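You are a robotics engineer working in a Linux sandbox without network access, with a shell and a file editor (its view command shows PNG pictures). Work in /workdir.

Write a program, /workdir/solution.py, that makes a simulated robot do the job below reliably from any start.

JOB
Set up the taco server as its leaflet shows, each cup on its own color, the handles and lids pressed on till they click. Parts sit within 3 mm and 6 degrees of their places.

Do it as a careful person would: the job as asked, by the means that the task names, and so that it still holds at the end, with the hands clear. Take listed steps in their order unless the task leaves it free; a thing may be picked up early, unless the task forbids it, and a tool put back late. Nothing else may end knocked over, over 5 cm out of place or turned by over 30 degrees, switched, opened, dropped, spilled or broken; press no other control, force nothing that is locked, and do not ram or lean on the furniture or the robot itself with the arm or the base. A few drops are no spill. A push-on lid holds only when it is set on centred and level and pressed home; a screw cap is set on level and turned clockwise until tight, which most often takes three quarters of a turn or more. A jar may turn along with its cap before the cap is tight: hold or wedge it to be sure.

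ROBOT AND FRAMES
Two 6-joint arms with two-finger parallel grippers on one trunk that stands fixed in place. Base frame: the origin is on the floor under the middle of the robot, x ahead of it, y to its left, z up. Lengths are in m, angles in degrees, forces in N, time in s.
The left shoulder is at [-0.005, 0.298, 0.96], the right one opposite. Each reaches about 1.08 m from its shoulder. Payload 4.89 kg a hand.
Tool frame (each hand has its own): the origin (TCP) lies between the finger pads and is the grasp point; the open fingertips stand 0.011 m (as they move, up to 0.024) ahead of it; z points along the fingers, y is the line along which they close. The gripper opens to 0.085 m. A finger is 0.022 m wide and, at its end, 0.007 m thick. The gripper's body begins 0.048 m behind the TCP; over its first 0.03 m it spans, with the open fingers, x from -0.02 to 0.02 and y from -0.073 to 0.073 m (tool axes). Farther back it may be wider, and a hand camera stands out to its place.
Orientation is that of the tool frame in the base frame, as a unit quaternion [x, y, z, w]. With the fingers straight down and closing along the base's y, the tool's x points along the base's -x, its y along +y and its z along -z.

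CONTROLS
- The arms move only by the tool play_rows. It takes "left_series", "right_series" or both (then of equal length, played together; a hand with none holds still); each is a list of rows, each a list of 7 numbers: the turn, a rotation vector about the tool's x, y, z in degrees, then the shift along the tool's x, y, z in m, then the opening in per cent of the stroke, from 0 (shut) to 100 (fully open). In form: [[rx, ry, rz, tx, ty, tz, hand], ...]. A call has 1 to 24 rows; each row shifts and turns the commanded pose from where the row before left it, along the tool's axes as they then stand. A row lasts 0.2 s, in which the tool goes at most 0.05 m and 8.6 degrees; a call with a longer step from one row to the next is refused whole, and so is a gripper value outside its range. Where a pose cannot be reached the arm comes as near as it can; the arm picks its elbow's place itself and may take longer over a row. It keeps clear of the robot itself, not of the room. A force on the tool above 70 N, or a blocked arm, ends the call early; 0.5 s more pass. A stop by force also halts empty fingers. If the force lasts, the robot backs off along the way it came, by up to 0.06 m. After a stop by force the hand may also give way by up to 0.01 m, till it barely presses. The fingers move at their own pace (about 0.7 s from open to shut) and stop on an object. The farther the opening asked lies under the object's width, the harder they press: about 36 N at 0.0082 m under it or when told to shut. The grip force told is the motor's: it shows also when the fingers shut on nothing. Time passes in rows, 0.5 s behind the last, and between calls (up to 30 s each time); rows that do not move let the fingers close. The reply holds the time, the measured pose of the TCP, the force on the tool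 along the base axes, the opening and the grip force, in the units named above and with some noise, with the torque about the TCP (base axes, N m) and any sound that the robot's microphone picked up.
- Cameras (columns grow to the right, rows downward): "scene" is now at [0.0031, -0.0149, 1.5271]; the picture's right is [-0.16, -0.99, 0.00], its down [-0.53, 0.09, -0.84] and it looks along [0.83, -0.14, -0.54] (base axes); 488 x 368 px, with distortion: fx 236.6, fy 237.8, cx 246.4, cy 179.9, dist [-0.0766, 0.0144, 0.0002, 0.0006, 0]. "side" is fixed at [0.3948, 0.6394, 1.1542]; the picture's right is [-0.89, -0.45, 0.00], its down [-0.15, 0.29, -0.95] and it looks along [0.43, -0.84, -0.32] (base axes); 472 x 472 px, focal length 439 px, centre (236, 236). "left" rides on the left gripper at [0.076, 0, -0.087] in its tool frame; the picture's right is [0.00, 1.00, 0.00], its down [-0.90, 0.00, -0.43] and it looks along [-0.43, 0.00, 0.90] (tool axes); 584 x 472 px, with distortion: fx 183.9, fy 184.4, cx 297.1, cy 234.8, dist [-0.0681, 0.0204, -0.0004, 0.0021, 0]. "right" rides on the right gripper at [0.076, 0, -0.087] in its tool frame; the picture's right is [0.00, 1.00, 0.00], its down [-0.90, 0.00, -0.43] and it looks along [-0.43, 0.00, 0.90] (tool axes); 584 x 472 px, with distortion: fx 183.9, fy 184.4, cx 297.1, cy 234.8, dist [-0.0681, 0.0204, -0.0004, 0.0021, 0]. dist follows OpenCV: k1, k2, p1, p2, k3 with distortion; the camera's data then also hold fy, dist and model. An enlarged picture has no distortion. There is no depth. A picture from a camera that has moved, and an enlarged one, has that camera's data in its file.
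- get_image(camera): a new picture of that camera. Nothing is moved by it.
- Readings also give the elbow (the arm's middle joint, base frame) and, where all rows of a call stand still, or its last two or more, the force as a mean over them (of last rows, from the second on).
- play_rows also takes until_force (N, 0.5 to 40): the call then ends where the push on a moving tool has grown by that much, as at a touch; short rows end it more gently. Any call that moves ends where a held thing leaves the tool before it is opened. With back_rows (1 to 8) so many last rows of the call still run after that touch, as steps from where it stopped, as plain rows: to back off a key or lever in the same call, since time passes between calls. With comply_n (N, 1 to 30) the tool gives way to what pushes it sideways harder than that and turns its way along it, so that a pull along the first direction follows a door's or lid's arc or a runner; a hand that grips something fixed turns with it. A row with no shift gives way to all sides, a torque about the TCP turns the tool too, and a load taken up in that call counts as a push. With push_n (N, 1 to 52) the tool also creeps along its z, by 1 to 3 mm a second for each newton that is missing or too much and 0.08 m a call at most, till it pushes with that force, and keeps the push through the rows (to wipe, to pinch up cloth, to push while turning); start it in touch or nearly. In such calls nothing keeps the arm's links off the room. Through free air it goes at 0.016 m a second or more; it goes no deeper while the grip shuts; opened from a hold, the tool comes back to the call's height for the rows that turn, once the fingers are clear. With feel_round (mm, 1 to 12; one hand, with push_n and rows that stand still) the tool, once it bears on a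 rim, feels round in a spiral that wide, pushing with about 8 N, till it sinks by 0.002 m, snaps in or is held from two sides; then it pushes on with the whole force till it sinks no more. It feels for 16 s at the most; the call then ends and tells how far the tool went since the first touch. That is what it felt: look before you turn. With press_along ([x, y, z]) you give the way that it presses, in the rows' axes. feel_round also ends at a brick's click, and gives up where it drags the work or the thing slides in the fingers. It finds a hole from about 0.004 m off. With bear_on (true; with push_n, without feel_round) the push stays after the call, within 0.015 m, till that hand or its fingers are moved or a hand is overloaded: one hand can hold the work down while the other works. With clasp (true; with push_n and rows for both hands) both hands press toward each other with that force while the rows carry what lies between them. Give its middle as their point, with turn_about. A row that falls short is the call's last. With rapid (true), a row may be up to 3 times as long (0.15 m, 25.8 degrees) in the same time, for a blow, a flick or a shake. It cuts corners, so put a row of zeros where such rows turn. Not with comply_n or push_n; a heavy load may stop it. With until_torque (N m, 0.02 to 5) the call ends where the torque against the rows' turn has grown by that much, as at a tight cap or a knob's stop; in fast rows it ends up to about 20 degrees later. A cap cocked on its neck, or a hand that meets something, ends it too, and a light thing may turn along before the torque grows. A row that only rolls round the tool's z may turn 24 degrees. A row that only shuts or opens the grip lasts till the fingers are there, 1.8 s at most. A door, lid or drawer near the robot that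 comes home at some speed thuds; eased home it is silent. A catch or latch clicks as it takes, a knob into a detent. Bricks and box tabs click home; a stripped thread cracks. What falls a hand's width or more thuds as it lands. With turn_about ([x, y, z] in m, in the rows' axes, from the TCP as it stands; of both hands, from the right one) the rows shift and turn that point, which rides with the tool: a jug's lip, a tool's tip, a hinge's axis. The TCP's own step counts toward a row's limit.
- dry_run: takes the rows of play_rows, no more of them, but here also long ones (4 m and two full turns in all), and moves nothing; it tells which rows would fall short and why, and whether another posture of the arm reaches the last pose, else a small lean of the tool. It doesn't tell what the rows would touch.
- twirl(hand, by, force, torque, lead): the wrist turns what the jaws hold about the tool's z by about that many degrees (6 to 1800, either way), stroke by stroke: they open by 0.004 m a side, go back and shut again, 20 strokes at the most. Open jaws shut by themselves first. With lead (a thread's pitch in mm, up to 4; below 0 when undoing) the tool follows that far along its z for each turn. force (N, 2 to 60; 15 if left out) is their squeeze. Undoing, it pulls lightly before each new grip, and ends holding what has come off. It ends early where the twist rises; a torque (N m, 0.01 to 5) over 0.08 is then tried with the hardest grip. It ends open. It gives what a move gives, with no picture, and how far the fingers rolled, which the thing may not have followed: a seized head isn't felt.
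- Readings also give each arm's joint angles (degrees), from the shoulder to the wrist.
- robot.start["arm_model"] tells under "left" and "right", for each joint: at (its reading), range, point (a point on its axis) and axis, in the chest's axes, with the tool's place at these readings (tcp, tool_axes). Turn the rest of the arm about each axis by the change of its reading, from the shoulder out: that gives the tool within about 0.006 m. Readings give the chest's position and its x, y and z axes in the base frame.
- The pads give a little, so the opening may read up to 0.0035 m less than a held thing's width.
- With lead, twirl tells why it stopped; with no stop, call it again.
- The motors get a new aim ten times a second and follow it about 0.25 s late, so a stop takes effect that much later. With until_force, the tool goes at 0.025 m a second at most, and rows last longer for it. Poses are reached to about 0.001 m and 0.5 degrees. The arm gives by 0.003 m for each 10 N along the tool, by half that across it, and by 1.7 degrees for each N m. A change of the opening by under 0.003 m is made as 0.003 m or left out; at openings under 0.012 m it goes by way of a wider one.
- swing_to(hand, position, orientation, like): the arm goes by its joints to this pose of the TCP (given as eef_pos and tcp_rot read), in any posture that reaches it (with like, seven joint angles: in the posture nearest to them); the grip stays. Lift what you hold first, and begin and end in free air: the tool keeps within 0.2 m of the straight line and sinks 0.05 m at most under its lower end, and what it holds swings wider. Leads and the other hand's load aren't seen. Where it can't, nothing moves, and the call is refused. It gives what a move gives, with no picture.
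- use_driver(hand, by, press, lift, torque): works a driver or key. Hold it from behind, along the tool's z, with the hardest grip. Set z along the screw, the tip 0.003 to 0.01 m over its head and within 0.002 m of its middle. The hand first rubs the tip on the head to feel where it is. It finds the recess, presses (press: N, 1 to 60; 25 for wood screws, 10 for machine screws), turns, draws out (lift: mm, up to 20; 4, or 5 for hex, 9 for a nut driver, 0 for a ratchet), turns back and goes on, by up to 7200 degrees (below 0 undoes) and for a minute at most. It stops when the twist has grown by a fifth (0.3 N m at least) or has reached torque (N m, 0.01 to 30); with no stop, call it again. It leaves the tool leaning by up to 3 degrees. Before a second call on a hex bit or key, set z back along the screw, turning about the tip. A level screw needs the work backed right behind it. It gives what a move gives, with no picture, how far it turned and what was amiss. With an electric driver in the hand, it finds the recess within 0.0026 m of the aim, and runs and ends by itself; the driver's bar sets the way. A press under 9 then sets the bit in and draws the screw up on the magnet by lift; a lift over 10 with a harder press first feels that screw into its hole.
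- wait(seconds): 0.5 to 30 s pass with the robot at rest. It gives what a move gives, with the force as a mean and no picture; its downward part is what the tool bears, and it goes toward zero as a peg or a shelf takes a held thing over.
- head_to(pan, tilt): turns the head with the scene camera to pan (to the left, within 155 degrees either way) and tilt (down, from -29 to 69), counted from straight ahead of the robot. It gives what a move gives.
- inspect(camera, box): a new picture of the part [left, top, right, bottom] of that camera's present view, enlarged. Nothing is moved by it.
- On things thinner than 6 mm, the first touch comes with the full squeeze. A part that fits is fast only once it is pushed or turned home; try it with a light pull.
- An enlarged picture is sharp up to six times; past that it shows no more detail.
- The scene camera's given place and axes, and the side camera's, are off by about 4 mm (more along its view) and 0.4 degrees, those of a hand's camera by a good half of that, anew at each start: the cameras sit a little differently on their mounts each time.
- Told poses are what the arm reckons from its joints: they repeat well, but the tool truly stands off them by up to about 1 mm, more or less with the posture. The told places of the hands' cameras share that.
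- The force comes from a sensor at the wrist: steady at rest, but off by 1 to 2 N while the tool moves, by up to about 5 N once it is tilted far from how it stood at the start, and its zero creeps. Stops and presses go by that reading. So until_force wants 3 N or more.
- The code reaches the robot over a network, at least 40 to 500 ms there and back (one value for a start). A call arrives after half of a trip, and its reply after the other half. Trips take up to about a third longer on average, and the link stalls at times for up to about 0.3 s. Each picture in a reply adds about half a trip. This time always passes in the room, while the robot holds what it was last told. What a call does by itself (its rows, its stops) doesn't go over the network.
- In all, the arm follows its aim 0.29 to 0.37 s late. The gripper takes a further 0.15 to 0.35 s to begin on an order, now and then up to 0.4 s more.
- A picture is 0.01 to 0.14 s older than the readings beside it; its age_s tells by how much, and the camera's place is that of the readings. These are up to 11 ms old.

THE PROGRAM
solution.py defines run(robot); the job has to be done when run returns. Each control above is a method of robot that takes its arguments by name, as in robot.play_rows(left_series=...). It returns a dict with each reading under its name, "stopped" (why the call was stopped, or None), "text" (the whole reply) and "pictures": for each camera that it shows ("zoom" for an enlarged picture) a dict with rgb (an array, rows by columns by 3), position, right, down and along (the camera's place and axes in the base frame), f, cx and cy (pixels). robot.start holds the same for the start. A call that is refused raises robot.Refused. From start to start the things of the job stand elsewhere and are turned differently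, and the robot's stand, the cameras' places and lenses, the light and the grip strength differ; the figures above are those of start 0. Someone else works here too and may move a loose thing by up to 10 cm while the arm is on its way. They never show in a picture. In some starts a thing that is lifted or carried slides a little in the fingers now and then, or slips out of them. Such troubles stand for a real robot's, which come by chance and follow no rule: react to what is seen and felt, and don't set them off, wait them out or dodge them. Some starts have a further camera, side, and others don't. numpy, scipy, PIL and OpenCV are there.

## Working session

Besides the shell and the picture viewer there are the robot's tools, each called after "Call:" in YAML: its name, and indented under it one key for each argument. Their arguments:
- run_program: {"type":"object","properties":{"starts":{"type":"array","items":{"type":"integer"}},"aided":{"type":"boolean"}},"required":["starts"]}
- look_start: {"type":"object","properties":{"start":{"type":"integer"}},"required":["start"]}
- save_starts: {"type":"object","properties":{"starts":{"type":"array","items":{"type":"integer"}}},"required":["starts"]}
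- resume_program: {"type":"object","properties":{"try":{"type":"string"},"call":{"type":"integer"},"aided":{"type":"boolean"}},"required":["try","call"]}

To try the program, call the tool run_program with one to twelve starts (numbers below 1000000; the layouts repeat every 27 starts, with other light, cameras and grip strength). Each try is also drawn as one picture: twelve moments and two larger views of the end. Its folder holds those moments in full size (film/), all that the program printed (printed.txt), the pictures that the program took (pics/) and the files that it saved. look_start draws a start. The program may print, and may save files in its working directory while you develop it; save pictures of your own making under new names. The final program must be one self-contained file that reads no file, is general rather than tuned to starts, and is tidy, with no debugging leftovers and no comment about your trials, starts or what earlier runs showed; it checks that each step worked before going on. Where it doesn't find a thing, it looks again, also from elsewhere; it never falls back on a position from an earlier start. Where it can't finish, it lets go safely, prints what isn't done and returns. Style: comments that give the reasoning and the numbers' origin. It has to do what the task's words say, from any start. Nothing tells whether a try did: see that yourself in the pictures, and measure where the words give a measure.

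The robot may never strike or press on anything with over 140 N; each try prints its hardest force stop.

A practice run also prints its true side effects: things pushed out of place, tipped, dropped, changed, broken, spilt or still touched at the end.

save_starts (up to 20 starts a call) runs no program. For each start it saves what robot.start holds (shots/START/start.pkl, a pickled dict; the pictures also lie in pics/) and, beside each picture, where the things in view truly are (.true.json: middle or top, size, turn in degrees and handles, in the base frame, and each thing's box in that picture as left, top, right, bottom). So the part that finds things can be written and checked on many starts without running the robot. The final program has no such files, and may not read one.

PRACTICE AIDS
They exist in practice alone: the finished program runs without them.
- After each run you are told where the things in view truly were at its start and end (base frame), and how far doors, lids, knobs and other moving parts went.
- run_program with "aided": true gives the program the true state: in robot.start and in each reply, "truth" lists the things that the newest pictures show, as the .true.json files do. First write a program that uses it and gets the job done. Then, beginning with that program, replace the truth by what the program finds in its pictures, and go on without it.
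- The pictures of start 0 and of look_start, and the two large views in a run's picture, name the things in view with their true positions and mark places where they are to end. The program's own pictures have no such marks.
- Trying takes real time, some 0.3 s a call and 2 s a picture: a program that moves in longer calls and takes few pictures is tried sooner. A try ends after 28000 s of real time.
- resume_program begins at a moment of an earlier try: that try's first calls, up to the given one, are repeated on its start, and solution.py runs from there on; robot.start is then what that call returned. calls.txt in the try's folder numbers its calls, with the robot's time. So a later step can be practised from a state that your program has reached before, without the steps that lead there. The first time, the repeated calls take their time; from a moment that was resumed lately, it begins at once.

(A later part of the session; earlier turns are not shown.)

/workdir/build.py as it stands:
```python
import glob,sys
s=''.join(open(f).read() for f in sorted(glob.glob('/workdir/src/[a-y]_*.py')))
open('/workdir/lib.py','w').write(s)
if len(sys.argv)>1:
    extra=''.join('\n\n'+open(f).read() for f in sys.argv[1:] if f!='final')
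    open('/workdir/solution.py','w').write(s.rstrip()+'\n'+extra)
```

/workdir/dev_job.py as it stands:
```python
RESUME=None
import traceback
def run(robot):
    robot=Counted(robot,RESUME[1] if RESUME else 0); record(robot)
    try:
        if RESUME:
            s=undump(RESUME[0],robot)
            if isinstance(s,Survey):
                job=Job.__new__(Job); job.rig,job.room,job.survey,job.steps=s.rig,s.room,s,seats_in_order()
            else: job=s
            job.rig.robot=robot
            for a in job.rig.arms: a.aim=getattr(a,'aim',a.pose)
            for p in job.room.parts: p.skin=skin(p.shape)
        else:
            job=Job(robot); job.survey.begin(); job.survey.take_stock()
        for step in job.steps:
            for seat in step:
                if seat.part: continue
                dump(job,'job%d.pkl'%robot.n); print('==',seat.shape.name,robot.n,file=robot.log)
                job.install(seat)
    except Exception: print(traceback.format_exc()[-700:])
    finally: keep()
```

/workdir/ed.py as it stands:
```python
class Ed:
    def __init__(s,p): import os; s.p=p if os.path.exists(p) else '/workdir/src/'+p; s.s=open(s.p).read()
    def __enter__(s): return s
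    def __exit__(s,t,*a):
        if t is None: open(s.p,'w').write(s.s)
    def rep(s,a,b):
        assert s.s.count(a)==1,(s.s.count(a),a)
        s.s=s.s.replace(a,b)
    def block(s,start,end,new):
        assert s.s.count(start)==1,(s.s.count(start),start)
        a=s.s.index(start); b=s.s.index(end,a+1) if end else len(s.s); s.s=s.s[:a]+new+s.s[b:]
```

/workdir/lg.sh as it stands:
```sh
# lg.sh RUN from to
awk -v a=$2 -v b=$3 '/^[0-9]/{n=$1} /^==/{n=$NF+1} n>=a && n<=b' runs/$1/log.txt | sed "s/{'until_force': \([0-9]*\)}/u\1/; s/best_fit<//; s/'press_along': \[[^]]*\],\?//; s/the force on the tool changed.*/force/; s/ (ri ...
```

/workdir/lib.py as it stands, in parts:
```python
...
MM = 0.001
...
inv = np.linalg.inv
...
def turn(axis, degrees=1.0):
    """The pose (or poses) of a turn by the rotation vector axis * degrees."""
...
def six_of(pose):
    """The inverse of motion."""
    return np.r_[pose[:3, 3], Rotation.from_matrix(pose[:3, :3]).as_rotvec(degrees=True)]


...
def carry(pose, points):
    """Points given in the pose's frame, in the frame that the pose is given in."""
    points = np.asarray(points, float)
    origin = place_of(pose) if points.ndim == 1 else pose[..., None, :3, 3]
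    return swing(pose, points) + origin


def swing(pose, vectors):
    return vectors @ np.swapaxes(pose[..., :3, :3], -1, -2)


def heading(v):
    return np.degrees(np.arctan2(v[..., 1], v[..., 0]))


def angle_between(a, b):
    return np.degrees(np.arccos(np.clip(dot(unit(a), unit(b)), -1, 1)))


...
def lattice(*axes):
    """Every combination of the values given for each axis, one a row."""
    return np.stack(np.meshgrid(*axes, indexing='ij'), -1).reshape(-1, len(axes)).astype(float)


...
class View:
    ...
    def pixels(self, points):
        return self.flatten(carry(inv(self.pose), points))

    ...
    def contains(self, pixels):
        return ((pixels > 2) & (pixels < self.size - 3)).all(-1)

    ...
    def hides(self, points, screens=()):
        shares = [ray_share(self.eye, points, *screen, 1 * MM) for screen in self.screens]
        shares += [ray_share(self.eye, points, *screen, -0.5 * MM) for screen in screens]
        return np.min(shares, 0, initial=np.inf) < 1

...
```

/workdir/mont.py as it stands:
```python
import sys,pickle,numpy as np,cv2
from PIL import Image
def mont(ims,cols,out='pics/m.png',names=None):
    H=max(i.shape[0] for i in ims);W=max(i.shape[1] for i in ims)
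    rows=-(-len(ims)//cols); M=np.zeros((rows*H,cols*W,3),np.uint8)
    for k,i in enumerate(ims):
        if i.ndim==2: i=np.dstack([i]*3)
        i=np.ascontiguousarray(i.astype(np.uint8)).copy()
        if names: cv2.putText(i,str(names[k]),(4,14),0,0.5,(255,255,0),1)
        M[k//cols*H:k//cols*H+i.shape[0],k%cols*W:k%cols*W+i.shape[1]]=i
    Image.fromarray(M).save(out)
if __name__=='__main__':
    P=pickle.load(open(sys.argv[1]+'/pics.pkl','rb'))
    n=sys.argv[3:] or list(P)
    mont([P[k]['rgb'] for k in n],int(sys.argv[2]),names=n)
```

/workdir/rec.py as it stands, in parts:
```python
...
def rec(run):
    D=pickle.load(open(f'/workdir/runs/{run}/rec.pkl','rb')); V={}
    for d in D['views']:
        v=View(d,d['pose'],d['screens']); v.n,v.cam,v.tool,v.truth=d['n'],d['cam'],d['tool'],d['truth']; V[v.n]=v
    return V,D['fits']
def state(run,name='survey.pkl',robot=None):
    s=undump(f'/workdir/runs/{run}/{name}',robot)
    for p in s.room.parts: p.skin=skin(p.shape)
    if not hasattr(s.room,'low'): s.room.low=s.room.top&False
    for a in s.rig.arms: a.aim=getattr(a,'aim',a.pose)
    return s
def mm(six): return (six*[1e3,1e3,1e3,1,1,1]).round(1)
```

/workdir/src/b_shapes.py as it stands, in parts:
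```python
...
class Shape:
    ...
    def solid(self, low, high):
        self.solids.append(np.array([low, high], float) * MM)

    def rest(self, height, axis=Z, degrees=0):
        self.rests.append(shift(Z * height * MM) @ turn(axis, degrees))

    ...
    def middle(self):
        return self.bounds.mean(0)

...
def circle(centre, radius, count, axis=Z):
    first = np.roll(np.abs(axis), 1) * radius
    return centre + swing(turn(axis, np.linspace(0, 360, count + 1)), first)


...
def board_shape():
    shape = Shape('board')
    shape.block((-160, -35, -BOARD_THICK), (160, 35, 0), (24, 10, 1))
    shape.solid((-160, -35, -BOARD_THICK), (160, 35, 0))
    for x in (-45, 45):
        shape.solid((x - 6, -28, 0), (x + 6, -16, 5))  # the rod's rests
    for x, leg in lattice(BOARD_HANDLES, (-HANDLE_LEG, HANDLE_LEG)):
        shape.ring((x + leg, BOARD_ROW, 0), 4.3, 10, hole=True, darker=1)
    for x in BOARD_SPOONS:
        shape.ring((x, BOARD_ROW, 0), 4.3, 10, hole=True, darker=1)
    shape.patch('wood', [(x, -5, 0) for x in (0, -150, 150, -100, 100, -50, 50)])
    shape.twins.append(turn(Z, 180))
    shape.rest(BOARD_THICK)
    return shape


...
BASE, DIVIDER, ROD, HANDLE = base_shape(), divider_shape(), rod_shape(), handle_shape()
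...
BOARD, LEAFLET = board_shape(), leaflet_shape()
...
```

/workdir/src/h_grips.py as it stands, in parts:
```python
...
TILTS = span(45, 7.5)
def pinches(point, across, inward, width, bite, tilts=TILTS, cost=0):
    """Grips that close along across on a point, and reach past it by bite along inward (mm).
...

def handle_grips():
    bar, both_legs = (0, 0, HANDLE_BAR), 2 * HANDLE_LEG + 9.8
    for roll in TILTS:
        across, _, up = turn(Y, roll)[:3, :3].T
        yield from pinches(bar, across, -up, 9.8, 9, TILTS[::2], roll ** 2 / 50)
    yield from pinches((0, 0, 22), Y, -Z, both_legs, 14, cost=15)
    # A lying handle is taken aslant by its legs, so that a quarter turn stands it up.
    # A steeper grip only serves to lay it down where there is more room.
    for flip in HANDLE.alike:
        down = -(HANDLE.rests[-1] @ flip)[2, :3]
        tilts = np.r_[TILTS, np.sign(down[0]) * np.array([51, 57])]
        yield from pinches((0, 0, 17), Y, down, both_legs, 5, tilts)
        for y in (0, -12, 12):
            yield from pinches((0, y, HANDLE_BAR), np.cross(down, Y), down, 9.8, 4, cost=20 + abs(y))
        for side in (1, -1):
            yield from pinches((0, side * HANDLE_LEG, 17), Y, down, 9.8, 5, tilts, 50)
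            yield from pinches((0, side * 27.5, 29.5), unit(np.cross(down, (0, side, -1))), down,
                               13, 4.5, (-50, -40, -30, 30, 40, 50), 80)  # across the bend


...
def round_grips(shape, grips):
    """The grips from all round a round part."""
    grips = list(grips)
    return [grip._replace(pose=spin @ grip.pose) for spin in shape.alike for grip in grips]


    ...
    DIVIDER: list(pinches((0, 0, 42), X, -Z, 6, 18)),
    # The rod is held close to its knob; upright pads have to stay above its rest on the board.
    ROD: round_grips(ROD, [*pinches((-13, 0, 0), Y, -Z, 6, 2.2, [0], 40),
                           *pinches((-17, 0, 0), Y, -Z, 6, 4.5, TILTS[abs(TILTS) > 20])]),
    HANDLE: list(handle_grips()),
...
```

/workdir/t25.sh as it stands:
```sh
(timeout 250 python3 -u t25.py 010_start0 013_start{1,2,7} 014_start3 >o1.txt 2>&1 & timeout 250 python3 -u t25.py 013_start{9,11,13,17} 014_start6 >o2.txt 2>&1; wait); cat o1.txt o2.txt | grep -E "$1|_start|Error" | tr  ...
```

```bash
cd /workdir && python3 build.py dev_log.py dev_job.py && cat tr.py show.py zoom.py
```

```text
from rec import *
V,F=rec(sys.argv[1]); np.set_printoptions(precision=4)
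last=None
for n,v in V.items():
    T=[t for t in (v.truth or []) if sys.argv[2] in t['name']]
    s=str(sorted([(tuple(t['centre']),round(t['yaw'],1)) for t in T],key=lambda t:t[0][1])[:int(sys.argv[3])])
    if s!=last: print(n,s)
    last=s
print(T[:1])
# show.py RUN n1 n2 ... : views with the last fit of each shape drawn in
from rec import *
V,F=rec(sys.argv[1]); ims=[]; ns=[int(a) for a in sys.argv[3:]]
for n in ns:
    v=V[n]; best={}
    for f in F:
        for m,pose in f['views']:
            if m==n and (f['shape'] not in best or f['score']>best[f['shape']][0]['score']+.04): best[f['shape']]=(f,pose)
    im=np.ascontiguousarray(v.rgb.astype(np.uint8))
    for f,pose in best.values():
        v.pose=pose; tr=Trace(SHAPES[f['shape']],f['pose'],v,2*MM,f['screens']); h=tr.pull(np.zeros(len(tr.points)),.6*MM)[2]
        for q,a in zip(tr.pixels,h): cv2.circle(im,(int(q[0]*16),int(q[1]*16)),18,(0,255,0) if a>.5 else (255,0,255),-1,cv2.LINE_AA,4)
    ims.append(im)
mont(ims,int(sys.argv[2]),names=ns)
# zoom.py RUN shape n... : enlarged crops with the first (expected) fit
from rec import *
V,F=rec(sys.argv[1]); sh=SHAPES[sys.argv[2]]; ims=[]
for n in map(int,sys.argv[3:]):
    f=[f for f in F if f['shape']==sh.name and n in dict(f['views'])][0]; v=V[n]; v.pose=dict(f['views'])[n]
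    tr=Trace(sh,f['pose'],v,2*MM,f['screens']); h=tr.pull(np.zeros(len(tr.points)),.6*MM)[2]
    P=tr.pixels if len(tr.pixels)>3 else v.pixels(carry(f['pose'],sh.wire[:,:3]))
    size=400; k=size/(np.ptp(P,axis=0).max()*1.15+10); p=(P.min(0)+P.max(0))/2
    M=np.array([[k,0,size/2-k*p[0]],[0,k,size/2-k*p[1]]]); im=cv2.warpAffine(v.rgb.astype(np.uint8),M,(size,size),flags=cv2.INTER_CUBIC)
    for q,a in zip(tr.pixels@M[:,:2].T+M[:,2],h): cv2.circle(im,(int(q[0]*16),int(q[1]*16)),16,(0,255,0) if a>.5 else (255,0,255),-1,cv2.LINE_AA,4)
    ims.append(im)
mont(ims,4,names=sys.argv[3:])
```

Call:
run_program:
  starts: [6,3]
  aided: true

```text
start 6: the program ran to its end; ended at 219 s after 114 calls; force stops 0; side effects: taco rack is still touched; picture: runs/019_start6/film.png
truly, at the start (base frame, m): taco server base middle [0.741, -0.327, 0.75], turned -94.0 degrees; rack divider middle [0.667, -0.001, 0.77], turned -83.0 degrees; rack divider middle [0.671, -0.036, 0.77], turned -83.0 degrees; rack divider middle [0.675, -0.072, 0.77], turned -83.0 degrees; rack divider middle [0.68, -0.108, 0.77], turned -83.0 degrees; taco shell middle [0.839, 0.002, 0.775], turned -60.0 degrees; taco shell middle [0.931, 0.082, 0.767], turned -89.0 degrees; taco shell middle [0.893, -0.091, 0.775], turned -60.0 degrees; tie rod middle [0.888, -0.332, 0.766], turned -179.0 degrees; guacamole cup middle [0.645, -0.589, 0.759], turned -171.0 degrees; dip spoon middle [0.929, -0.392, 0.79], turned -89.0 degrees; salsa cup middle [0.986, -0.553, 0.759], turned -151.0 degrees; dip spoon middle [0.929, -0.427, 0.79], turned -89.0 degrees; sour cream cup middle [0.747, -0.558, 0.759], turned 82.0 degrees; dip spoon middle [0.93, -0.462, 0.79], turned -89.0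 degrees; carrying handle middle [0.926, -0.217, 0.771], turned 1.0 degrees
truly, at the end (base frame, m): taco server base middle [0.739, -0.328, 0.75], turned -94.0 degrees; rack divider middle [0.737, -0.348, 0.776], turned -94.0 degrees; rack divider middle [0.741, -0.304, 0.776], turned -94.0 degrees; rack divider middle [0.744, -0.26, 0.776], turned -94.0 degrees; rack divider middle [0.747, -0.217, 0.776], turned -94.0 degrees; taco shell middle [0.839, 0.002, 0.775], turned -60.0 degrees; taco shell middle [0.931, 0.082, 0.767], turned -89.0 degrees; taco shell middle [0.893, -0.091, 0.775], turned -60.0 degrees; tie rod middle [0.887, -0.332, 0.766], turned -179.0 degrees; guacamole cup middle [0.645, -0.589, 0.759], turned -171.0 degrees; dip spoon middle [0.929, -0.392, 0.79], turned -89.0 degrees; salsa cup middle [0.986, -0.553, 0.759], turned -151.0 degrees; dip spoon middle [0.929, -0.427, 0.79], turned -89.0 degrees; sour cream cup middle [0.747, -0.558, 0.759], turned 82.0 degrees; dip spoon middle [0.929, -0.462, 0.79], turned -89.0 degrees; carrying handle middle [0.926, -0.217, 0.771], turned 1.0 degrees
divider to go 7.2
   felt, to go -1.4
divider misfit 0.0021 1.5
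divider to go -0.2
divider misfit 0.0004 0.2
divider to go 7.3
   felt, to go -0.3
divider misfit 0.0004 0.5
divider to go 7.7
   felt, to go -0.3
divider misfit 0.0006 0.5
Traceback (most recent call last):
  File "solution.py", line 1962, in run
    job.install(seat)
    ~~~~~~~~~~~^^^^^^
  File "solution.py", line 1896, in install
    self.finish(seat, self.bring(seat))
                      ~~~~~~~~~~^^^^^^
  File "solution.py", line 1872, in bring
    hand.take(transfer.grip)
    ~~~~~~~~~^^^^^^^^^^^^^^^
  File "solution.py", line 1730, in take
    raise Setback(f'the {part.shape.name} did not come along')
<run_path>.Setback: the tie rod did not come along

start 3: the program ran to its end; ended at 218 s after 112 calls; force stops 0; side effects: taco rack is still touched; picture: runs/019_start3/film.png
truly, at the start (base frame, m): taco server base middle [0.737, -0.317, 0.75], turned -94.0 degrees; rack divider middle [0.72, -0.006, 0.77], turned -90.0 degrees; rack divider middle [0.72, -0.042, 0.77], turned -90.0 degrees; rack divider middle [0.72, -0.078, 0.77], turned -90.0 degrees; rack divider middle [0.72, -0.114, 0.77], turned -90.0 degrees; taco shell middle [0.748, 0.064, 0.767], turned 89.0 degrees; taco shell middle [0.922, -0.033, 0.775], turned -97.0 degrees; taco shell middle [0.916, -0.086, 0.775], turned -97.0 degrees; tie rod middle [0.916, -0.332, 0.766], turned 174.0 degrees; guacamole cup middle [0.67, -0.714, 0.759], turned 102.0 degrees; dip spoon middle [0.95, -0.396, 0.79], turned -96.0 degrees; salsa cup middle [0.954, -0.533, 0.759], turned -174.0 degrees; dip spoon middle [0.946, -0.43, 0.79], turned -96.0 degrees; sour cream cup middle [0.792, -0.646, 0.759], turned -7.0 degrees; dip spoon middle [0.942, -0.465, 0.79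], turned -96.0 degrees; carrying handle middle [0.968, -0.222, 0.771], turned -6.0 degrees
truly, at the end (base frame, m): taco server base middle [0.736, -0.318, 0.75], turned -94.0 degrees; rack divider middle [0.745, -0.206, 0.776], turned -95.0 degrees; rack divider middle [0.738, -0.294, 0.776], turned -94.0 degrees; rack divider middle [0.735, -0.338, 0.776], turned -94.0 degrees; rack divider middle [0.741, -0.25, 0.776], turned -95.0 degrees; taco shell middle [0.748, 0.064, 0.767], turned 89.0 degrees; taco shell middle [0.922, -0.033, 0.775], turned -97.0 degrees; taco shell middle [0.916, -0.086, 0.775], turned -97.0 degrees; tie rod middle [0.916, -0.332, 0.766], turned 174.0 degrees; guacamole cup middle [0.67, -0.714, 0.759], turned 102.0 degrees; dip spoon middle [0.949, -0.396, 0.79], turned -96.0 degrees; salsa cup middle [0.954, -0.533, 0.759], turned -174.0 degrees; dip spoon middle [0.946, -0.43, 0.79], turned -96.0 degrees; sour cream cup middle [0.792, -0.646, 0.759], turned -7.0 degrees; dip spoon middle [0.942, -0.465, 0.79], turned -96.0 degrees; carrying handle middle [0.968, -0.222, 0.772], turned -6.0 degrees
divider to go 7.4
   felt, to go -0.4
divider misfit 0.0009 1.1
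divider to go 0.1
divider misfit 0.0002 0.1
divider to go -0.1
divider misfit 0.0001 0.1
divider to go -0.2
divider misfit 0.0005 0.1
Traceback (most recent call last):
  File "solution.py", line 1962, in run
    job.install(seat)
    ~~~~~~~~~~~^^^^^^
  File "solution.py", line 1896, in install
    self.finish(seat, self.bring(seat))
                      ~~~~~~~~~~^^^^^^
  File "solution.py", line 1872, in bring
    hand.take(transfer.grip)
    ~~~~~~~~~^^^^^^^^^^^^^^^
  File "solution.py", line 1730, in take
    raise Setback(f'the {part.shape.name} did not come along')
<run_path>.Setback: the tie rod did not come along
```

```bash
cd /workdir && bash lg.sh 019_start6 105 115; bash lg.sh 019_start3 105 115; cat rec.py; ls runs/019_start6 runs/019_start6/film
```

```text
105 r 7 .0 u6 [.7484, -.2182, .8153] F [-.5, .2, -.5] w .006 33.9 stopped in row 6: force
106 r 5 .0 {'push_n': 14, 'feel_round': 3} [.7481, -.2182, .8073] F [-.7, -.3, 2.2] w .006 33.7 stopped in row 5: it sank and bears again, or is held from two sides [-1.65, .42, 6.75]
107 r 1 21.1 [.748, -.2181, .8073] F [-.2, -.2, .5] w .018 .2 
108 r 6 21.1 [.7486, -.2185, .8568] F [.0, -.3, -.3] w .018 .0 
 fit divider look .99 [42] [ .1 -.4 0. 0. 0. -0. ]
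 fit divider look .99 [42] [ .1 -.4 0. 0. 0. -0. ]
== tie rod 109
110 r 17 25.8 [.8871, -.3497, .8312] F [.1, .5, -.4] w .0219 .1 
 fit tie rod look .59 [50] [ .1 .3 -0. -0. 0. -.1]
 fit tie rod look .66 [50] [ .2 .4 -0. 0. 0. -.8]
112 r 4 21.1 [.888, -.3501, .8312] F [-.5, .4, -.7] w .018 .1 
113 r 4 21.1 u10 [.8879, -.3747, .7873] F [-.1, .3, -.2] w .018 .0 
114 r 1 .0 [.8881, -.3751, .7877] F [.9, 1.2, .9] w .0128 34.8 
105 r 1 21.1 [.7453, -.206, .8075] F [-.2, -.5, -.7] w .018 .0 
106 r 6 21.1 [.7457, -.2061, .8573] F [.2, -.5, -.7] w .018 .0 
 fit divider look .98 [42] [ .2 -.1 -0. 0. 0. -.1]
 fit divider look .99 [42] [ .3 -.1 -0. 0. 0. -.1]
== tie rod 107
108 r 16 25.8 [.9142, -.3464, .8307] F [-.6, -.8, -2.9] w .022 .0 
 fit tie rod look .71 [50] [-.2 .3 -0. -0. 0. -.2]
 fit tie rod look .78 [50] [-.2 .2 -0. -0. 0. -.6]
110 r 4 21.1 [.915, -.3464, .831] F [.3, -1.7, -2.3] w .018 .0 
111 r 4 21.1 u10 [.912, -.3709, .7883] F [-.6, -1.3, -2.4] w .018 .0 
112 r 1 .0 [.9119, -.3709, .7884] F [-2.2, -1.1, -1.1] w .0128 37.7 
import pickle,glob,sys
exec(open('/workdir/lib.py').read()); exec(open('/workdir/viz.py').read()); exec(open('/workdir/dev_log.py').read())
from mont import mont
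np.set_printoptions(precision=2,suppress=True,linewidth=200)
def rec(run):
    D=pickle.load(open(f'/workdir/runs/{run}/rec.pkl','rb')); V={}
    for d in D['views']:
        v=View(d,d['pose'],d['screens']); v.n,v.cam,v.tool,v.truth=d['n'],d['cam'],d['tool'],d['truth']; V[v.n]=v
    return V,D['fits']
def state(run,name='survey.pkl',robot=None):
    s=undump(f'/workdir/runs/{run}/{name}',robot)
    for p in s.room.parts: p.skin=skin(p.shape)
    if not hasattr(s.room,'low'): s.room.low=s.room.top&False
    for a in s.rig.arms: a.aim=getattr(a,'aim',a.pose)
    return s
def mm(six): return (six*[1e3,1e3,1e3,1,1,1]).round(1)
runs/019_start6:
calls.txt
film
film.png
job109.pkl
job42.pkl
job59.pkl
job75.pkl
job92.pkl
log.txt
pics
printed.txt
rec.pkl
solution.py

runs/019_start6/film:
00_0s.png
01_6s.png
02_20s.png
03_43s.png
04_55s.png
05_99s.png
06_114s.png
07_135s.png
08_150s.png
09_179s.png
10_200s.png
11_219s.png
```

```bash
cd /workdir && python3 show.py 019_start6 1 111; ls runs/019_start6/pics | tail -3
```

```text
130_zoom.png
133_zoom.json
133_zoom.png
```

View /workdir/pics/m.png

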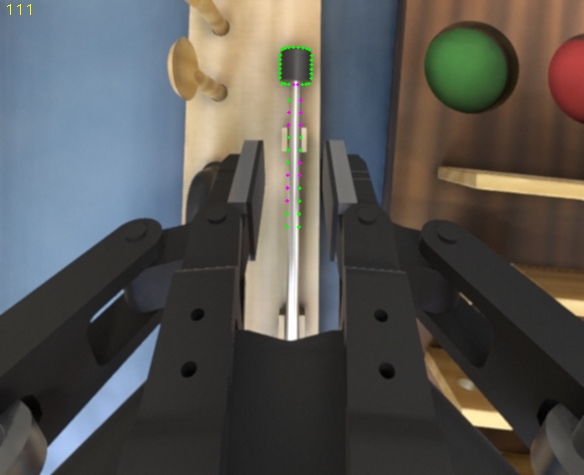

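```bash
cd /workdir && cat > t30.py <<'E'
from rec import *
run='019_start3'
V,F=rec(run); job=state(run,'job107.pkl'); room=job.room
rod=[p for p in room.parts if p.shape is ROD][0]; board=[p for p in room.parts if p.shape is BOARD][0]
print(mm(six_of(inv(board.pose)@rod.pose)))
ims=[]
for n,v in V.items():
    c=carry(board.pose,np.array([50,-22,6])*MM); p=v.pixels(c)
    if not v.contains(p) or v.hides(c[None])[0]: continue
    sc=v.f/carry(inv(v.pose),c)[2]; size=400; k=size/(0.06*sc)
    if sc<1000: continue
    M=np.array([[k,0,size/2-k*p[0]],[0,k,size/2-k*p[1]]]); im=cv2.warpAffine(v.rgb.astype(np.uint8),M,(size,size),flags=cv2.INTER_CUBIC)
    for z,col in ((0,(255,0,0)),(10,(0,255,0))):
        for q in v.pixels(carry(board.pose,lattice((39,51),(-28.5,-15.5),[z])*MM))@M[:,:2].T+M[:,2]: cv2.circle(im,(int(q[0]*16),int(q[1]*16)),24,col,-1,cv2.LINE_AA,4)
    ims.append((im,n))
mont([i for i,n in ims[:6]],3,names=[n for i,n in ims[:6]])
E
python3 t30.py
```

```text
[ 74.8 -22.3   7.8   0.   -0.1   0.2]
```

View /workdir/pics/m.png

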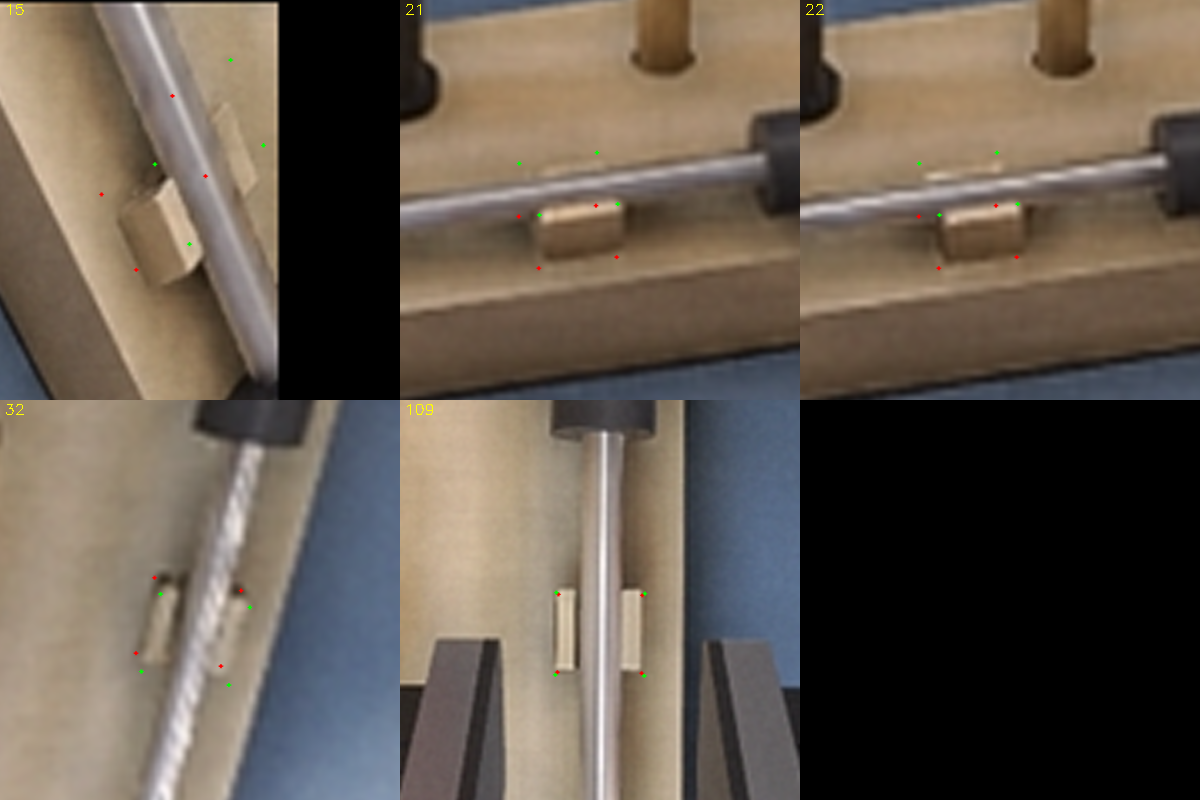

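```bash
cd /workdir && cat > e1.py <<'E'
from ed import Ed
with Ed('b_shapes.py') as e:
    e.rep("shape.solid((x - 6, -28, 0), (x + 6, -16, 5))","shape.solid((x - 6, -29, 0), (x + 6, -15, 9))")
with Ed('h_grips.py') as e:
    e.rep("""    # The rod is held close to its knob; upright pads have to stay above its rest on the board.
    ROD: round_grips(ROD, [*pinches((-13, 0, 0), Y, -Z, 6, 2.2, [0], 40),
                           *pinches((-17, 0, 0), Y, -Z, 6, 4.5, TILTS[abs(TILTS) > 20])]),""",
"""    # The rod is held close to its knob. On the board only the pads' corners fit in beside its rest.
    ROD: round_grips(ROD, pinches((-15.5, 0, 0), Y, -Z, 6, 4.5, (0, 45, -45))),""")
E
python3 e1.py; bash t25.sh rod; python3 build.py dev_log.py dev_job.py
```

```text
010_start0 8s   tie rod: r31(w6 t30/30) 
013_start1 3s   tie rod: r31(w6 t30/30) 
013_start2 5s   tie rod: r32(w6 t30/30) 
013_start7 5s   tie rod: r32(w6 t30/30) 
014_start3 2s   tie rod: r32(w6 t30/30) 
013_start9 5s   tie rod: r32(w6 t30/30) 
013_start11 7s   tie rod: r32(w6 t30/30) 
013_start13 2s   tie rod: r31(w6 t30/30) 
013_start17 4s   tie rod: r32(w6 t30/30) 
014_start6 2s   tie rod: r32(w6 t30/30) 
```

Call:
run_program:
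  starts: [6,3]
  aided: true

```text
start 6: the program ran to its end; ended at 193 s after 106 calls; force stops 0; side effects: none; picture: runs/020_start6/film.png
truly, at the start (base frame, m): taco server base middle [0.741, -0.327, 0.75], turned -94.0 degrees; rack divider middle [0.667, -0.001, 0.77], turned -83.0 degrees; rack divider middle [0.671, -0.036, 0.77], turned -83.0 degrees; rack divider middle [0.675, -0.072, 0.77], turned -83.0 degrees; rack divider middle [0.68, -0.108, 0.77], turned -83.0 degrees; taco shell middle [0.839, 0.002, 0.775], turned -60.0 degrees; taco shell middle [0.931, 0.082, 0.767], turned -89.0 degrees; taco shell middle [0.893, -0.091, 0.775], turned -60.0 degrees; tie rod middle [0.888, -0.332, 0.766], turned -179.0 degrees; guacamole cup middle [0.645, -0.589, 0.759], turned -171.0 degrees; dip spoon middle [0.929, -0.392, 0.79], turned -89.0 degrees; salsa cup middle [0.986, -0.553, 0.759], turned -151.0 degrees; dip spoon middle [0.929, -0.427, 0.79], turned -89.0 degrees; sour cream cup middle [0.747, -0.558, 0.759], turned 82.0 degrees; dip spoon middle [0.93, -0.462, 0.79], turned -89.0 degrees; carrying handle middle [0.926, -0.217, 0.771], turned 1.0 degrees
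truly, at the end (base frame, m): taco server base middle [0.741, -0.327, 0.75], turned -94.0 degrees; rack divider middle [0.739, -0.347, 0.776], turned -94.0 degrees; rack divider middle [0.742, -0.303, 0.776], turned -94.0 degrees; rack divider middle [0.749, -0.215, 0.776], turned -94.0 degrees; rack divider middle [0.745, -0.259, 0.776], turned -94.0 degrees; taco shell middle [0.839, 0.002, 0.775], turned -60.0 degrees; taco shell middle [0.931, 0.082, 0.767], turned -89.0 degrees; taco shell middle [0.893, -0.091, 0.775], turned -60.0 degrees; tie rod middle [0.888, -0.332, 0.766], turned -179.0 degrees; guacamole cup middle [0.645, -0.589, 0.759], turned -171.0 degrees; dip spoon middle [0.929, -0.392, 0.79], turned -89.0 degrees; salsa cup middle [0.986, -0.553, 0.759], turned -151.0 degrees; dip spoon middle [0.929, -0.427, 0.79], turned -89.0 degrees; sour cream cup middle [0.747, -0.558, 0.759], turned 82.0 degrees; dip spoon middle [0.93, -0.462, 0.79], turned -89.0 degrees; carrying handle middle [0.926, -0.217, 0.771], turned 1.0 degrees
divider to go -0.5
divider misfit 0.0005 0.1
divider to go -0.4
divider misfit 0.0005 0.2
divider to go -0.2
divider misfit 0.0003 0.2
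divider to go -0.4
divider misfit 0.0006 0.2
Traceback (most recent call last):
  File "solution.py", line 1961, in run
    job.install(seat)
    ~~~~~~~~~~~^^^^^^
  File "solution.py", line 1895, in install
    self.finish(seat, self.bring(seat))
                      ~~~~~~~~~~^^^^^^
  File "solution.py", line 1869, in bring
    raise Lost(f'no grip serves for the {part.shape.name}')
<run_path>.Lost: no grip serves for the tie rod

start 3: the program ran to its end; ended at 179 s after 92 calls; force stops 0; side effects: none; picture: runs/020_start3/film.png
truly, at the start (base frame, m): taco server base middle [0.737, -0.317, 0.75], turned -94.0 degrees; rack divider middle [0.72, -0.006, 0.77], turned -90.0 degrees; rack divider middle [0.72, -0.042, 0.77], turned -90.0 degrees; rack divider middle [0.72, -0.078, 0.77], turned -90.0 degrees; rack divider middle [0.72, -0.114, 0.77], turned -90.0 degrees; taco shell middle [0.748, 0.064, 0.767], turned 89.0 degrees; taco shell middle [0.922, -0.033, 0.775], turned -97.0 degrees; taco shell middle [0.916, -0.086, 0.775], turned -97.0 degrees; tie rod middle [0.916, -0.332, 0.766], turned 174.0 degrees; guacamole cup middle [0.67, -0.714, 0.759], turned 102.0 degrees; dip spoon middle [0.95, -0.396, 0.79], turned -96.0 degrees; salsa cup middle [0.954, -0.533, 0.759], turned -174.0 degrees; dip spoon middle [0.946, -0.43, 0.79], turned -96.0 degrees; sour cream cup middle [0.792, -0.646, 0.759], turned -7.0 degrees; dip spoon middle [0.942, -0.465, 0.79], turned -96.0 degrees; carrying handle middle [0.968, -0.222, 0.771], turned -6.0 degrees
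truly, at the end (base frame, m): taco server base middle [0.737, -0.317, 0.75], turned -94.0 degrees; rack divider middle [0.72, -0.006, 0.77], turned -90.0 degrees; rack divider middle [0.739, -0.293, 0.776], turned -94.0 degrees; rack divider middle [0.736, -0.337, 0.776], turned -94.0 degrees; rack divider middle [0.742, -0.25, 0.776], turned -94.0 degrees; taco shell middle [0.748, 0.064, 0.767], turned 89.0 degrees; taco shell middle [0.922, -0.033, 0.775], turned -97.0 degrees; taco shell middle [0.916, -0.086, 0.775], turned -97.0 degrees; tie rod middle [0.916, -0.332, 0.766], turned 174.0 degrees; guacamole cup middle [0.67, -0.714, 0.759], turned 102.0 degrees; dip spoon middle [0.95, -0.396, 0.79], turned -96.0 degrees; salsa cup middle [0.954, -0.533, 0.759], turned -174.0 degrees; dip spoon middle [0.946, -0.43, 0.79], turned -96.0 degrees; sour cream cup middle [0.792, -0.646, 0.759], turned -7.0 degrees; dip spoon middle [0.942, -0.465, 0.79], turned -96.0 degrees; carrying handle middle [0.968, -0.222, 0.771], turned -6.0 degrees
divider to go -0.5
divider misfit 0.0005 0.1
divider to go -0.5
divider misfit 0.0007 0.1
divider to go -0.3
divider misfit 0.0004 0.2
Traceback (most recent call last):
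  File "solution.py", line 1961, in run
    job.install(seat)
    ~~~~~~~~~~~^^^^^^
  File "solution.py", line 1895, in install
    self.finish(seat, self.bring(seat))
                      ~~~~~~~~~~^^^^^^
  File "solution.py", line 1863, in bring
    self.handling(part).look_from_the_side()
    ~~~~~~~~~~~~~~~~~~~~~~~~~~~~~~~~~~~~~~^^
  File "solution.py", line 1709, in look_from_the_side
    raise Lost(f'the {part.shape.name} is not where it was')
<run_path>.Lost: the divider is not where it was
```

```bash
cd /workdir && cat t25.sh t29.py; bash lg.sh 020_start3 90 93; ls runs/020_start3/*.pkl runs/020_start6/*.pkl; cat > t31.py <<'E'
from rec import *
job=state(sys.argv[1],sys.argv[2]); room=job.room
for p in room.parts: print(p.shape.name,p.middle.round(3),'%.0f'%heading(swing(p.pose,X)),'tilt %.0f'%angle_between(swing(p.pose,Z),Z),p.seated)
E
sed -i 's/^job=/np.set_printoptions(precision=3); job=/' t31.py; python3 t31.py 020_start3 job42.pkl
```

```text
(timeout 250 python3 -u t25.py 010_start0 013_start{1,2,7} 014_start3 >o1.txt 2>&1 & timeout 250 python3 -u t25.py 013_start{9,11,13,17} 014_start6 >o2.txt 2>&1; wait); cat o1.txt o2.txt | grep -E "$1|_start|Error" | tr -d '\n' | sed 's/01[0-9]_start/\n&/g; s/(w[0-9]* t[01]\/0)//g'
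from t27 import *
s=state(sys.argv[1]); room=s.room; sh=SHAPES[sys.argv[2]]
part=max([p for p in room.parts if p.shape is sh and not p.seated],key=lambda p:p.middle[0]); P=Planner(room,part)
print(part.pose)
for arm in room.rig.arms:
  G=GRIPS[sh]; T=part.pose@np.array([g.pose for g in G]); st=P.strain(arm,T,LIFT*Z)
  for g,t,x in zip(G,T,st):
    if np.isfinite(x): print(arm.side,'w%.0f'%(g.width*1e3),'tilt %.0f'%angle_between(t[:3,2],-Z),'camup' if t[2,0]>0 else 'camdn','%.0f'%x,P.opening(t,g.width)[1],*why(room,P.cloud,t,g.width+.003))
== divider 90
91 r 10 21.1 [.6473, -.2202, .914] F [.7, -.3, -1.8] w .018 .2 
 fit divider look_from_the_side .04 [107] [ .1 .7 .1 0. -0. -0. ]
 fit divider look_from_the_side .06 [106] [ 2. 1. .2 0. 0. -.4]
 fit divider look_from_the_side .04 [106] [-.1 -.7 .1 -0. 0. 0. ]
 fit divider look_from_the_side .05 [105] [-1.4 -1. .1 -0. -0. -.5]
runs/020_start3/job42.pkl
runs/020_start3/job58.pkl
runs/020_start3/job74.pkl
runs/020_start3/job90.pkl
runs/020_start3/rec.pkl
runs/020_start6/job106.pkl
runs/020_start6/job42.pkl
runs/020_start6/job58.pkl
runs/020_start6/job74.pkl
runs/020_start6/job90.pkl
runs/020_start6/rec.pkl
base [ 0.737 -0.317  0.75 ] -94 tilt 0 False
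leaflet [1.096 0.161 0.868] 1 tilt 30 False
leaflet [ 1.116 -0.393  0.868] -4 tilt 30 False
board [ 0.939 -0.324  0.754] -96 tilt 0 False
divider [ 0.72  -0.077  0.77 ] -90 tilt 0 False
divider [ 0.72  -0.041  0.77 ] -90 tilt 1 False
divider [ 0.72  -0.113  0.77 ] -90 tilt 0 False
divider [ 0.671 -0.226  0.791] -5 tilt 0 False
shell [ 0.916 -0.086  0.775] -97 tilt 0 False
shell [ 0.922 -0.033  0.776] -98 tilt 0 False
shell [0.748 0.064 0.768] 89 tilt 0 False
spoon [ 0.949 -0.395  0.79 ] -97 tilt 0 False
spoon [ 0.945 -0.43   0.79 ] -97 tilt 0 False
spoon [ 0.941 -0.464  0.79 ] -96 tilt 0 False
white cup [ 0.792 -0.646  0.759] -7 tilt 0 False
red cup [ 0.954 -0.533  0.759] -8 tilt 0 False
green cup [ 0.67  -0.714  0.759] -8 tilt 0 False
tie rod [ 0.916 -0.331  0.766] -96 tilt 0 False
handle [ 0.969 -0.221  0.772] -6 tilt 0 False
handle [ 0.958 -0.321  0.772] -6 tilt 0 False
lid [ 0.818 -0.737  0.751] 10 tilt 0 False
lid [ 0.673 -0.596  0.751] 6 tilt 0 False
lid [ 0.829 -0.542  0.751] -13 tilt 0 False
```

```bash
cd /workdir && cat t27.py | head -20; sed -i 's/^s=state(sys.argv\[1\]);/s=state(*sys.argv[1].split(":"));/' t29.py; python3 t29.py 020_start6:job106.pkl "tie rod" | grep -E "^right.*tilt (45|47|0) "
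```

```text
from rec import *
def why(room,cloud,tool,opening):
    boxes=hand_boxes(opening); local=carry(inv(tool),cloud[:,:3])
    beyond=np.maximum(boxes[:,0]-local[:,None],local[:,None]-boxes[:,1]); d=norm(np.maximum(beyond,0))+np.minimum(beyond.max(-1),0)-cloud[:,3:]
    i,j=np.unravel_index(d.argmin(),d.shape); return 'gap %.1f box %d'%(d[i,j]*1e3,j),local[i]*1e3,cloud[i]*1e3
if __name__=='__main__':
  s=state('014_start3'); room=s.room; B=room.base.pose
  for step in seats_in_order():
    for seat in step:
        part=[p for p in room.parts if p.shape is seat.shape and not p.seated][0]
        if part.shape is SHELL:
            g=GRIPS[SHELL][14]; c=room.obstacles(part); print(place_of(part.pose),why(room,c,part.pose@g.pose,.0383),why(room,c,B@seat.pose@g.pose,.0383))
        part.pose=B@seat.pose; part.seated=True
right w6 tilt 0 camup 0 inf gap -6.8 box 0 [ -1.79  37.85 -43.76] [ 925.64 -384.43  829.56    0.  ]
right w6 tilt 0 camdn 0 inf gap -6.8 box 0 [  1.79 -37.85 -43.76] [ 925.64 -384.43  829.56    0.  ]
right w6 tilt 45 camup 0 inf gap -18.1 box 1 [  1.72  42.   -68.58] [ 930.78 -439.3   836.02    0.  ]
right w6 tilt 45 camdn 0 inf gap -18.1 box 1 [ -1.72 -42.   -68.58] [ 930.78 -439.3   836.02    0.  ]
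right w6 tilt 45 camdn 0 inf gap -0.9 box 8 [ 11.91  35.63 -20.03] [ 922.86 -350.58  792.23    0.  ]
right w6 tilt 45 camup 0 inf gap -0.9 box 11 [-11.91 -35.63 -20.03] [ 922.86 -350.58  792.23    0.  ]
right w6 tilt 47 camup 0 inf gap -9.5 box 1 [ -6.85  54.5  -60.  ] [ 926.38 -439.37  836.01    0.  ]
right w6 tilt 47 camdn 0 inf gap -9.5 box 1 [  6.85 -54.5  -60.  ] [ 926.38 -439.37  836.01    0.  ]
right w6 tilt 47 camdn 0 inf gap 0.7 box 9 [11.69 -6.02 13.35] [ 881.16 -375.05  767.02    0.  ]
right w6 tilt 47 camup 0 inf gap 0.7 box 6 [-11.69   6.02  13.35] [ 881.16 -375.05  767.02    0.  ]
right w6 tilt 45 camup 0 inf gap -1.1 box 9 [ 3.74 -9.91 21.06] [ 881.6  -379.54  758.01    0.  ]
right w6 tilt 45 camdn 0 inf gap -1.1 box 6 [-3.74  9.91 21.06] [ 881.6  -379.54  758.01    0.  ]
```

```bash
cd /workdir && cat > e1.py <<'E'
from ed import Ed
with Ed('b_shapes.py') as e:
    e.rep("(x + 6, -15, 9))","(x + 6, -15, 8.5))")
with Ed('h_grips.py') as e:
    e.rep("""    # The rod is held close to its knob. On the board only the pads' corners fit in beside its rest.
    ROD: round_grips(ROD, pinches((-15.5, 0, 0), Y, -Z, 6, 4.5, (0, 45, -45))),""",
"""    ROD: round_grips(ROD, rod_grips()),""")
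    e.rep("def handle_grips():",'''def rod_grips():
    """The rod is held close to its knob. On the board only the pads' corners fit in there."""
    for roll in (0, 7.5):
        _, across, up = turn(X, roll)[:3, :3].T
        yield from pinches((-15, 0, 0), across, -up, 6, 4.5, (0, 45, -45))


def handle_grips():''')
E
python3 e1.py;  python3 build.py dev_log.py dev_job.py; bash t25.sh rod; echo; python3 t29.py 020_start6:job106.pkl "tie rod" | grep -E "^right.*tilt (45|46|47) camup"
```

```text
010_start0 7s   tie rod: r68(w6 t45/45) 
013_start1 2s   tie rod: r66(w6 t45/45) 
013_start2 26s   tie rod: NONE[ 0.89 -0.4   0.77] 
013_start7 4s   tie rod: r76(w6 t47/45) 
014_start3 2s   tie rod: r75(w6 t47/45) 
013_start9 4s   tie rod: r75(w6 t46/45) 
013_start11 35s   tie rod: NONE[ 0.91 -0.46  0.77] 
013_start13 2s   tie rod: r66(w6 t45/45) 
013_start17 4s   tie rod: r66(w6 t45/45) 
014_start6 2s   tie rod: r87(w6 t45/45) 
right w6 tilt 45 camup 0 inf gap -17.7 box 1 [  2.07  42.   -68.23] [ 930.78 -439.3   836.02    0.  ]
right w6 tilt 45 camup 0 inf gap -0.9 box 11 [-12.27 -35.63 -20.38] [ 922.86 -350.58  792.23    0.  ]
right w6 tilt 46 camup 0 inf gap -13.8 box 1 [ -1.81  46.45 -64.33] [ 926.38 -439.37  836.01    0.  ]
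right w6 tilt 45 camup 0 20 gap 2.0 box 6 [-12.96   6.4   13.92] [ 881.16 -375.05  766.52    0.  ]
right w6 tilt 47 camup 0 inf gap -9.1 box 1 [ -6.49  54.5  -59.65] [ 926.38 -439.37  836.01    0.  ]
right w6 tilt 47 camup 0 inf gap 1.1 box 1 [-20.82  66.13 -69.35] [ 808.42 -311.99  801.74    0.  ]
right w6 tilt 45 camup 0 inf gap -1.1 box 9 [ 4.24 -9.91 21.06] [ 881.6  -379.54  758.01    0.  ]
right w6 tilt 46 camup 0 inf gap -16.3 box 1 [ -3.67  32.36 -80.84] [ 930.91 -452.28  835.98    0.  ]
right w6 tilt 45 camup 0 inf gap -5.3 box 11 [ -5.63 -31.25 -27.02] [ 922.86 -350.59  797.23    0.  ]
```

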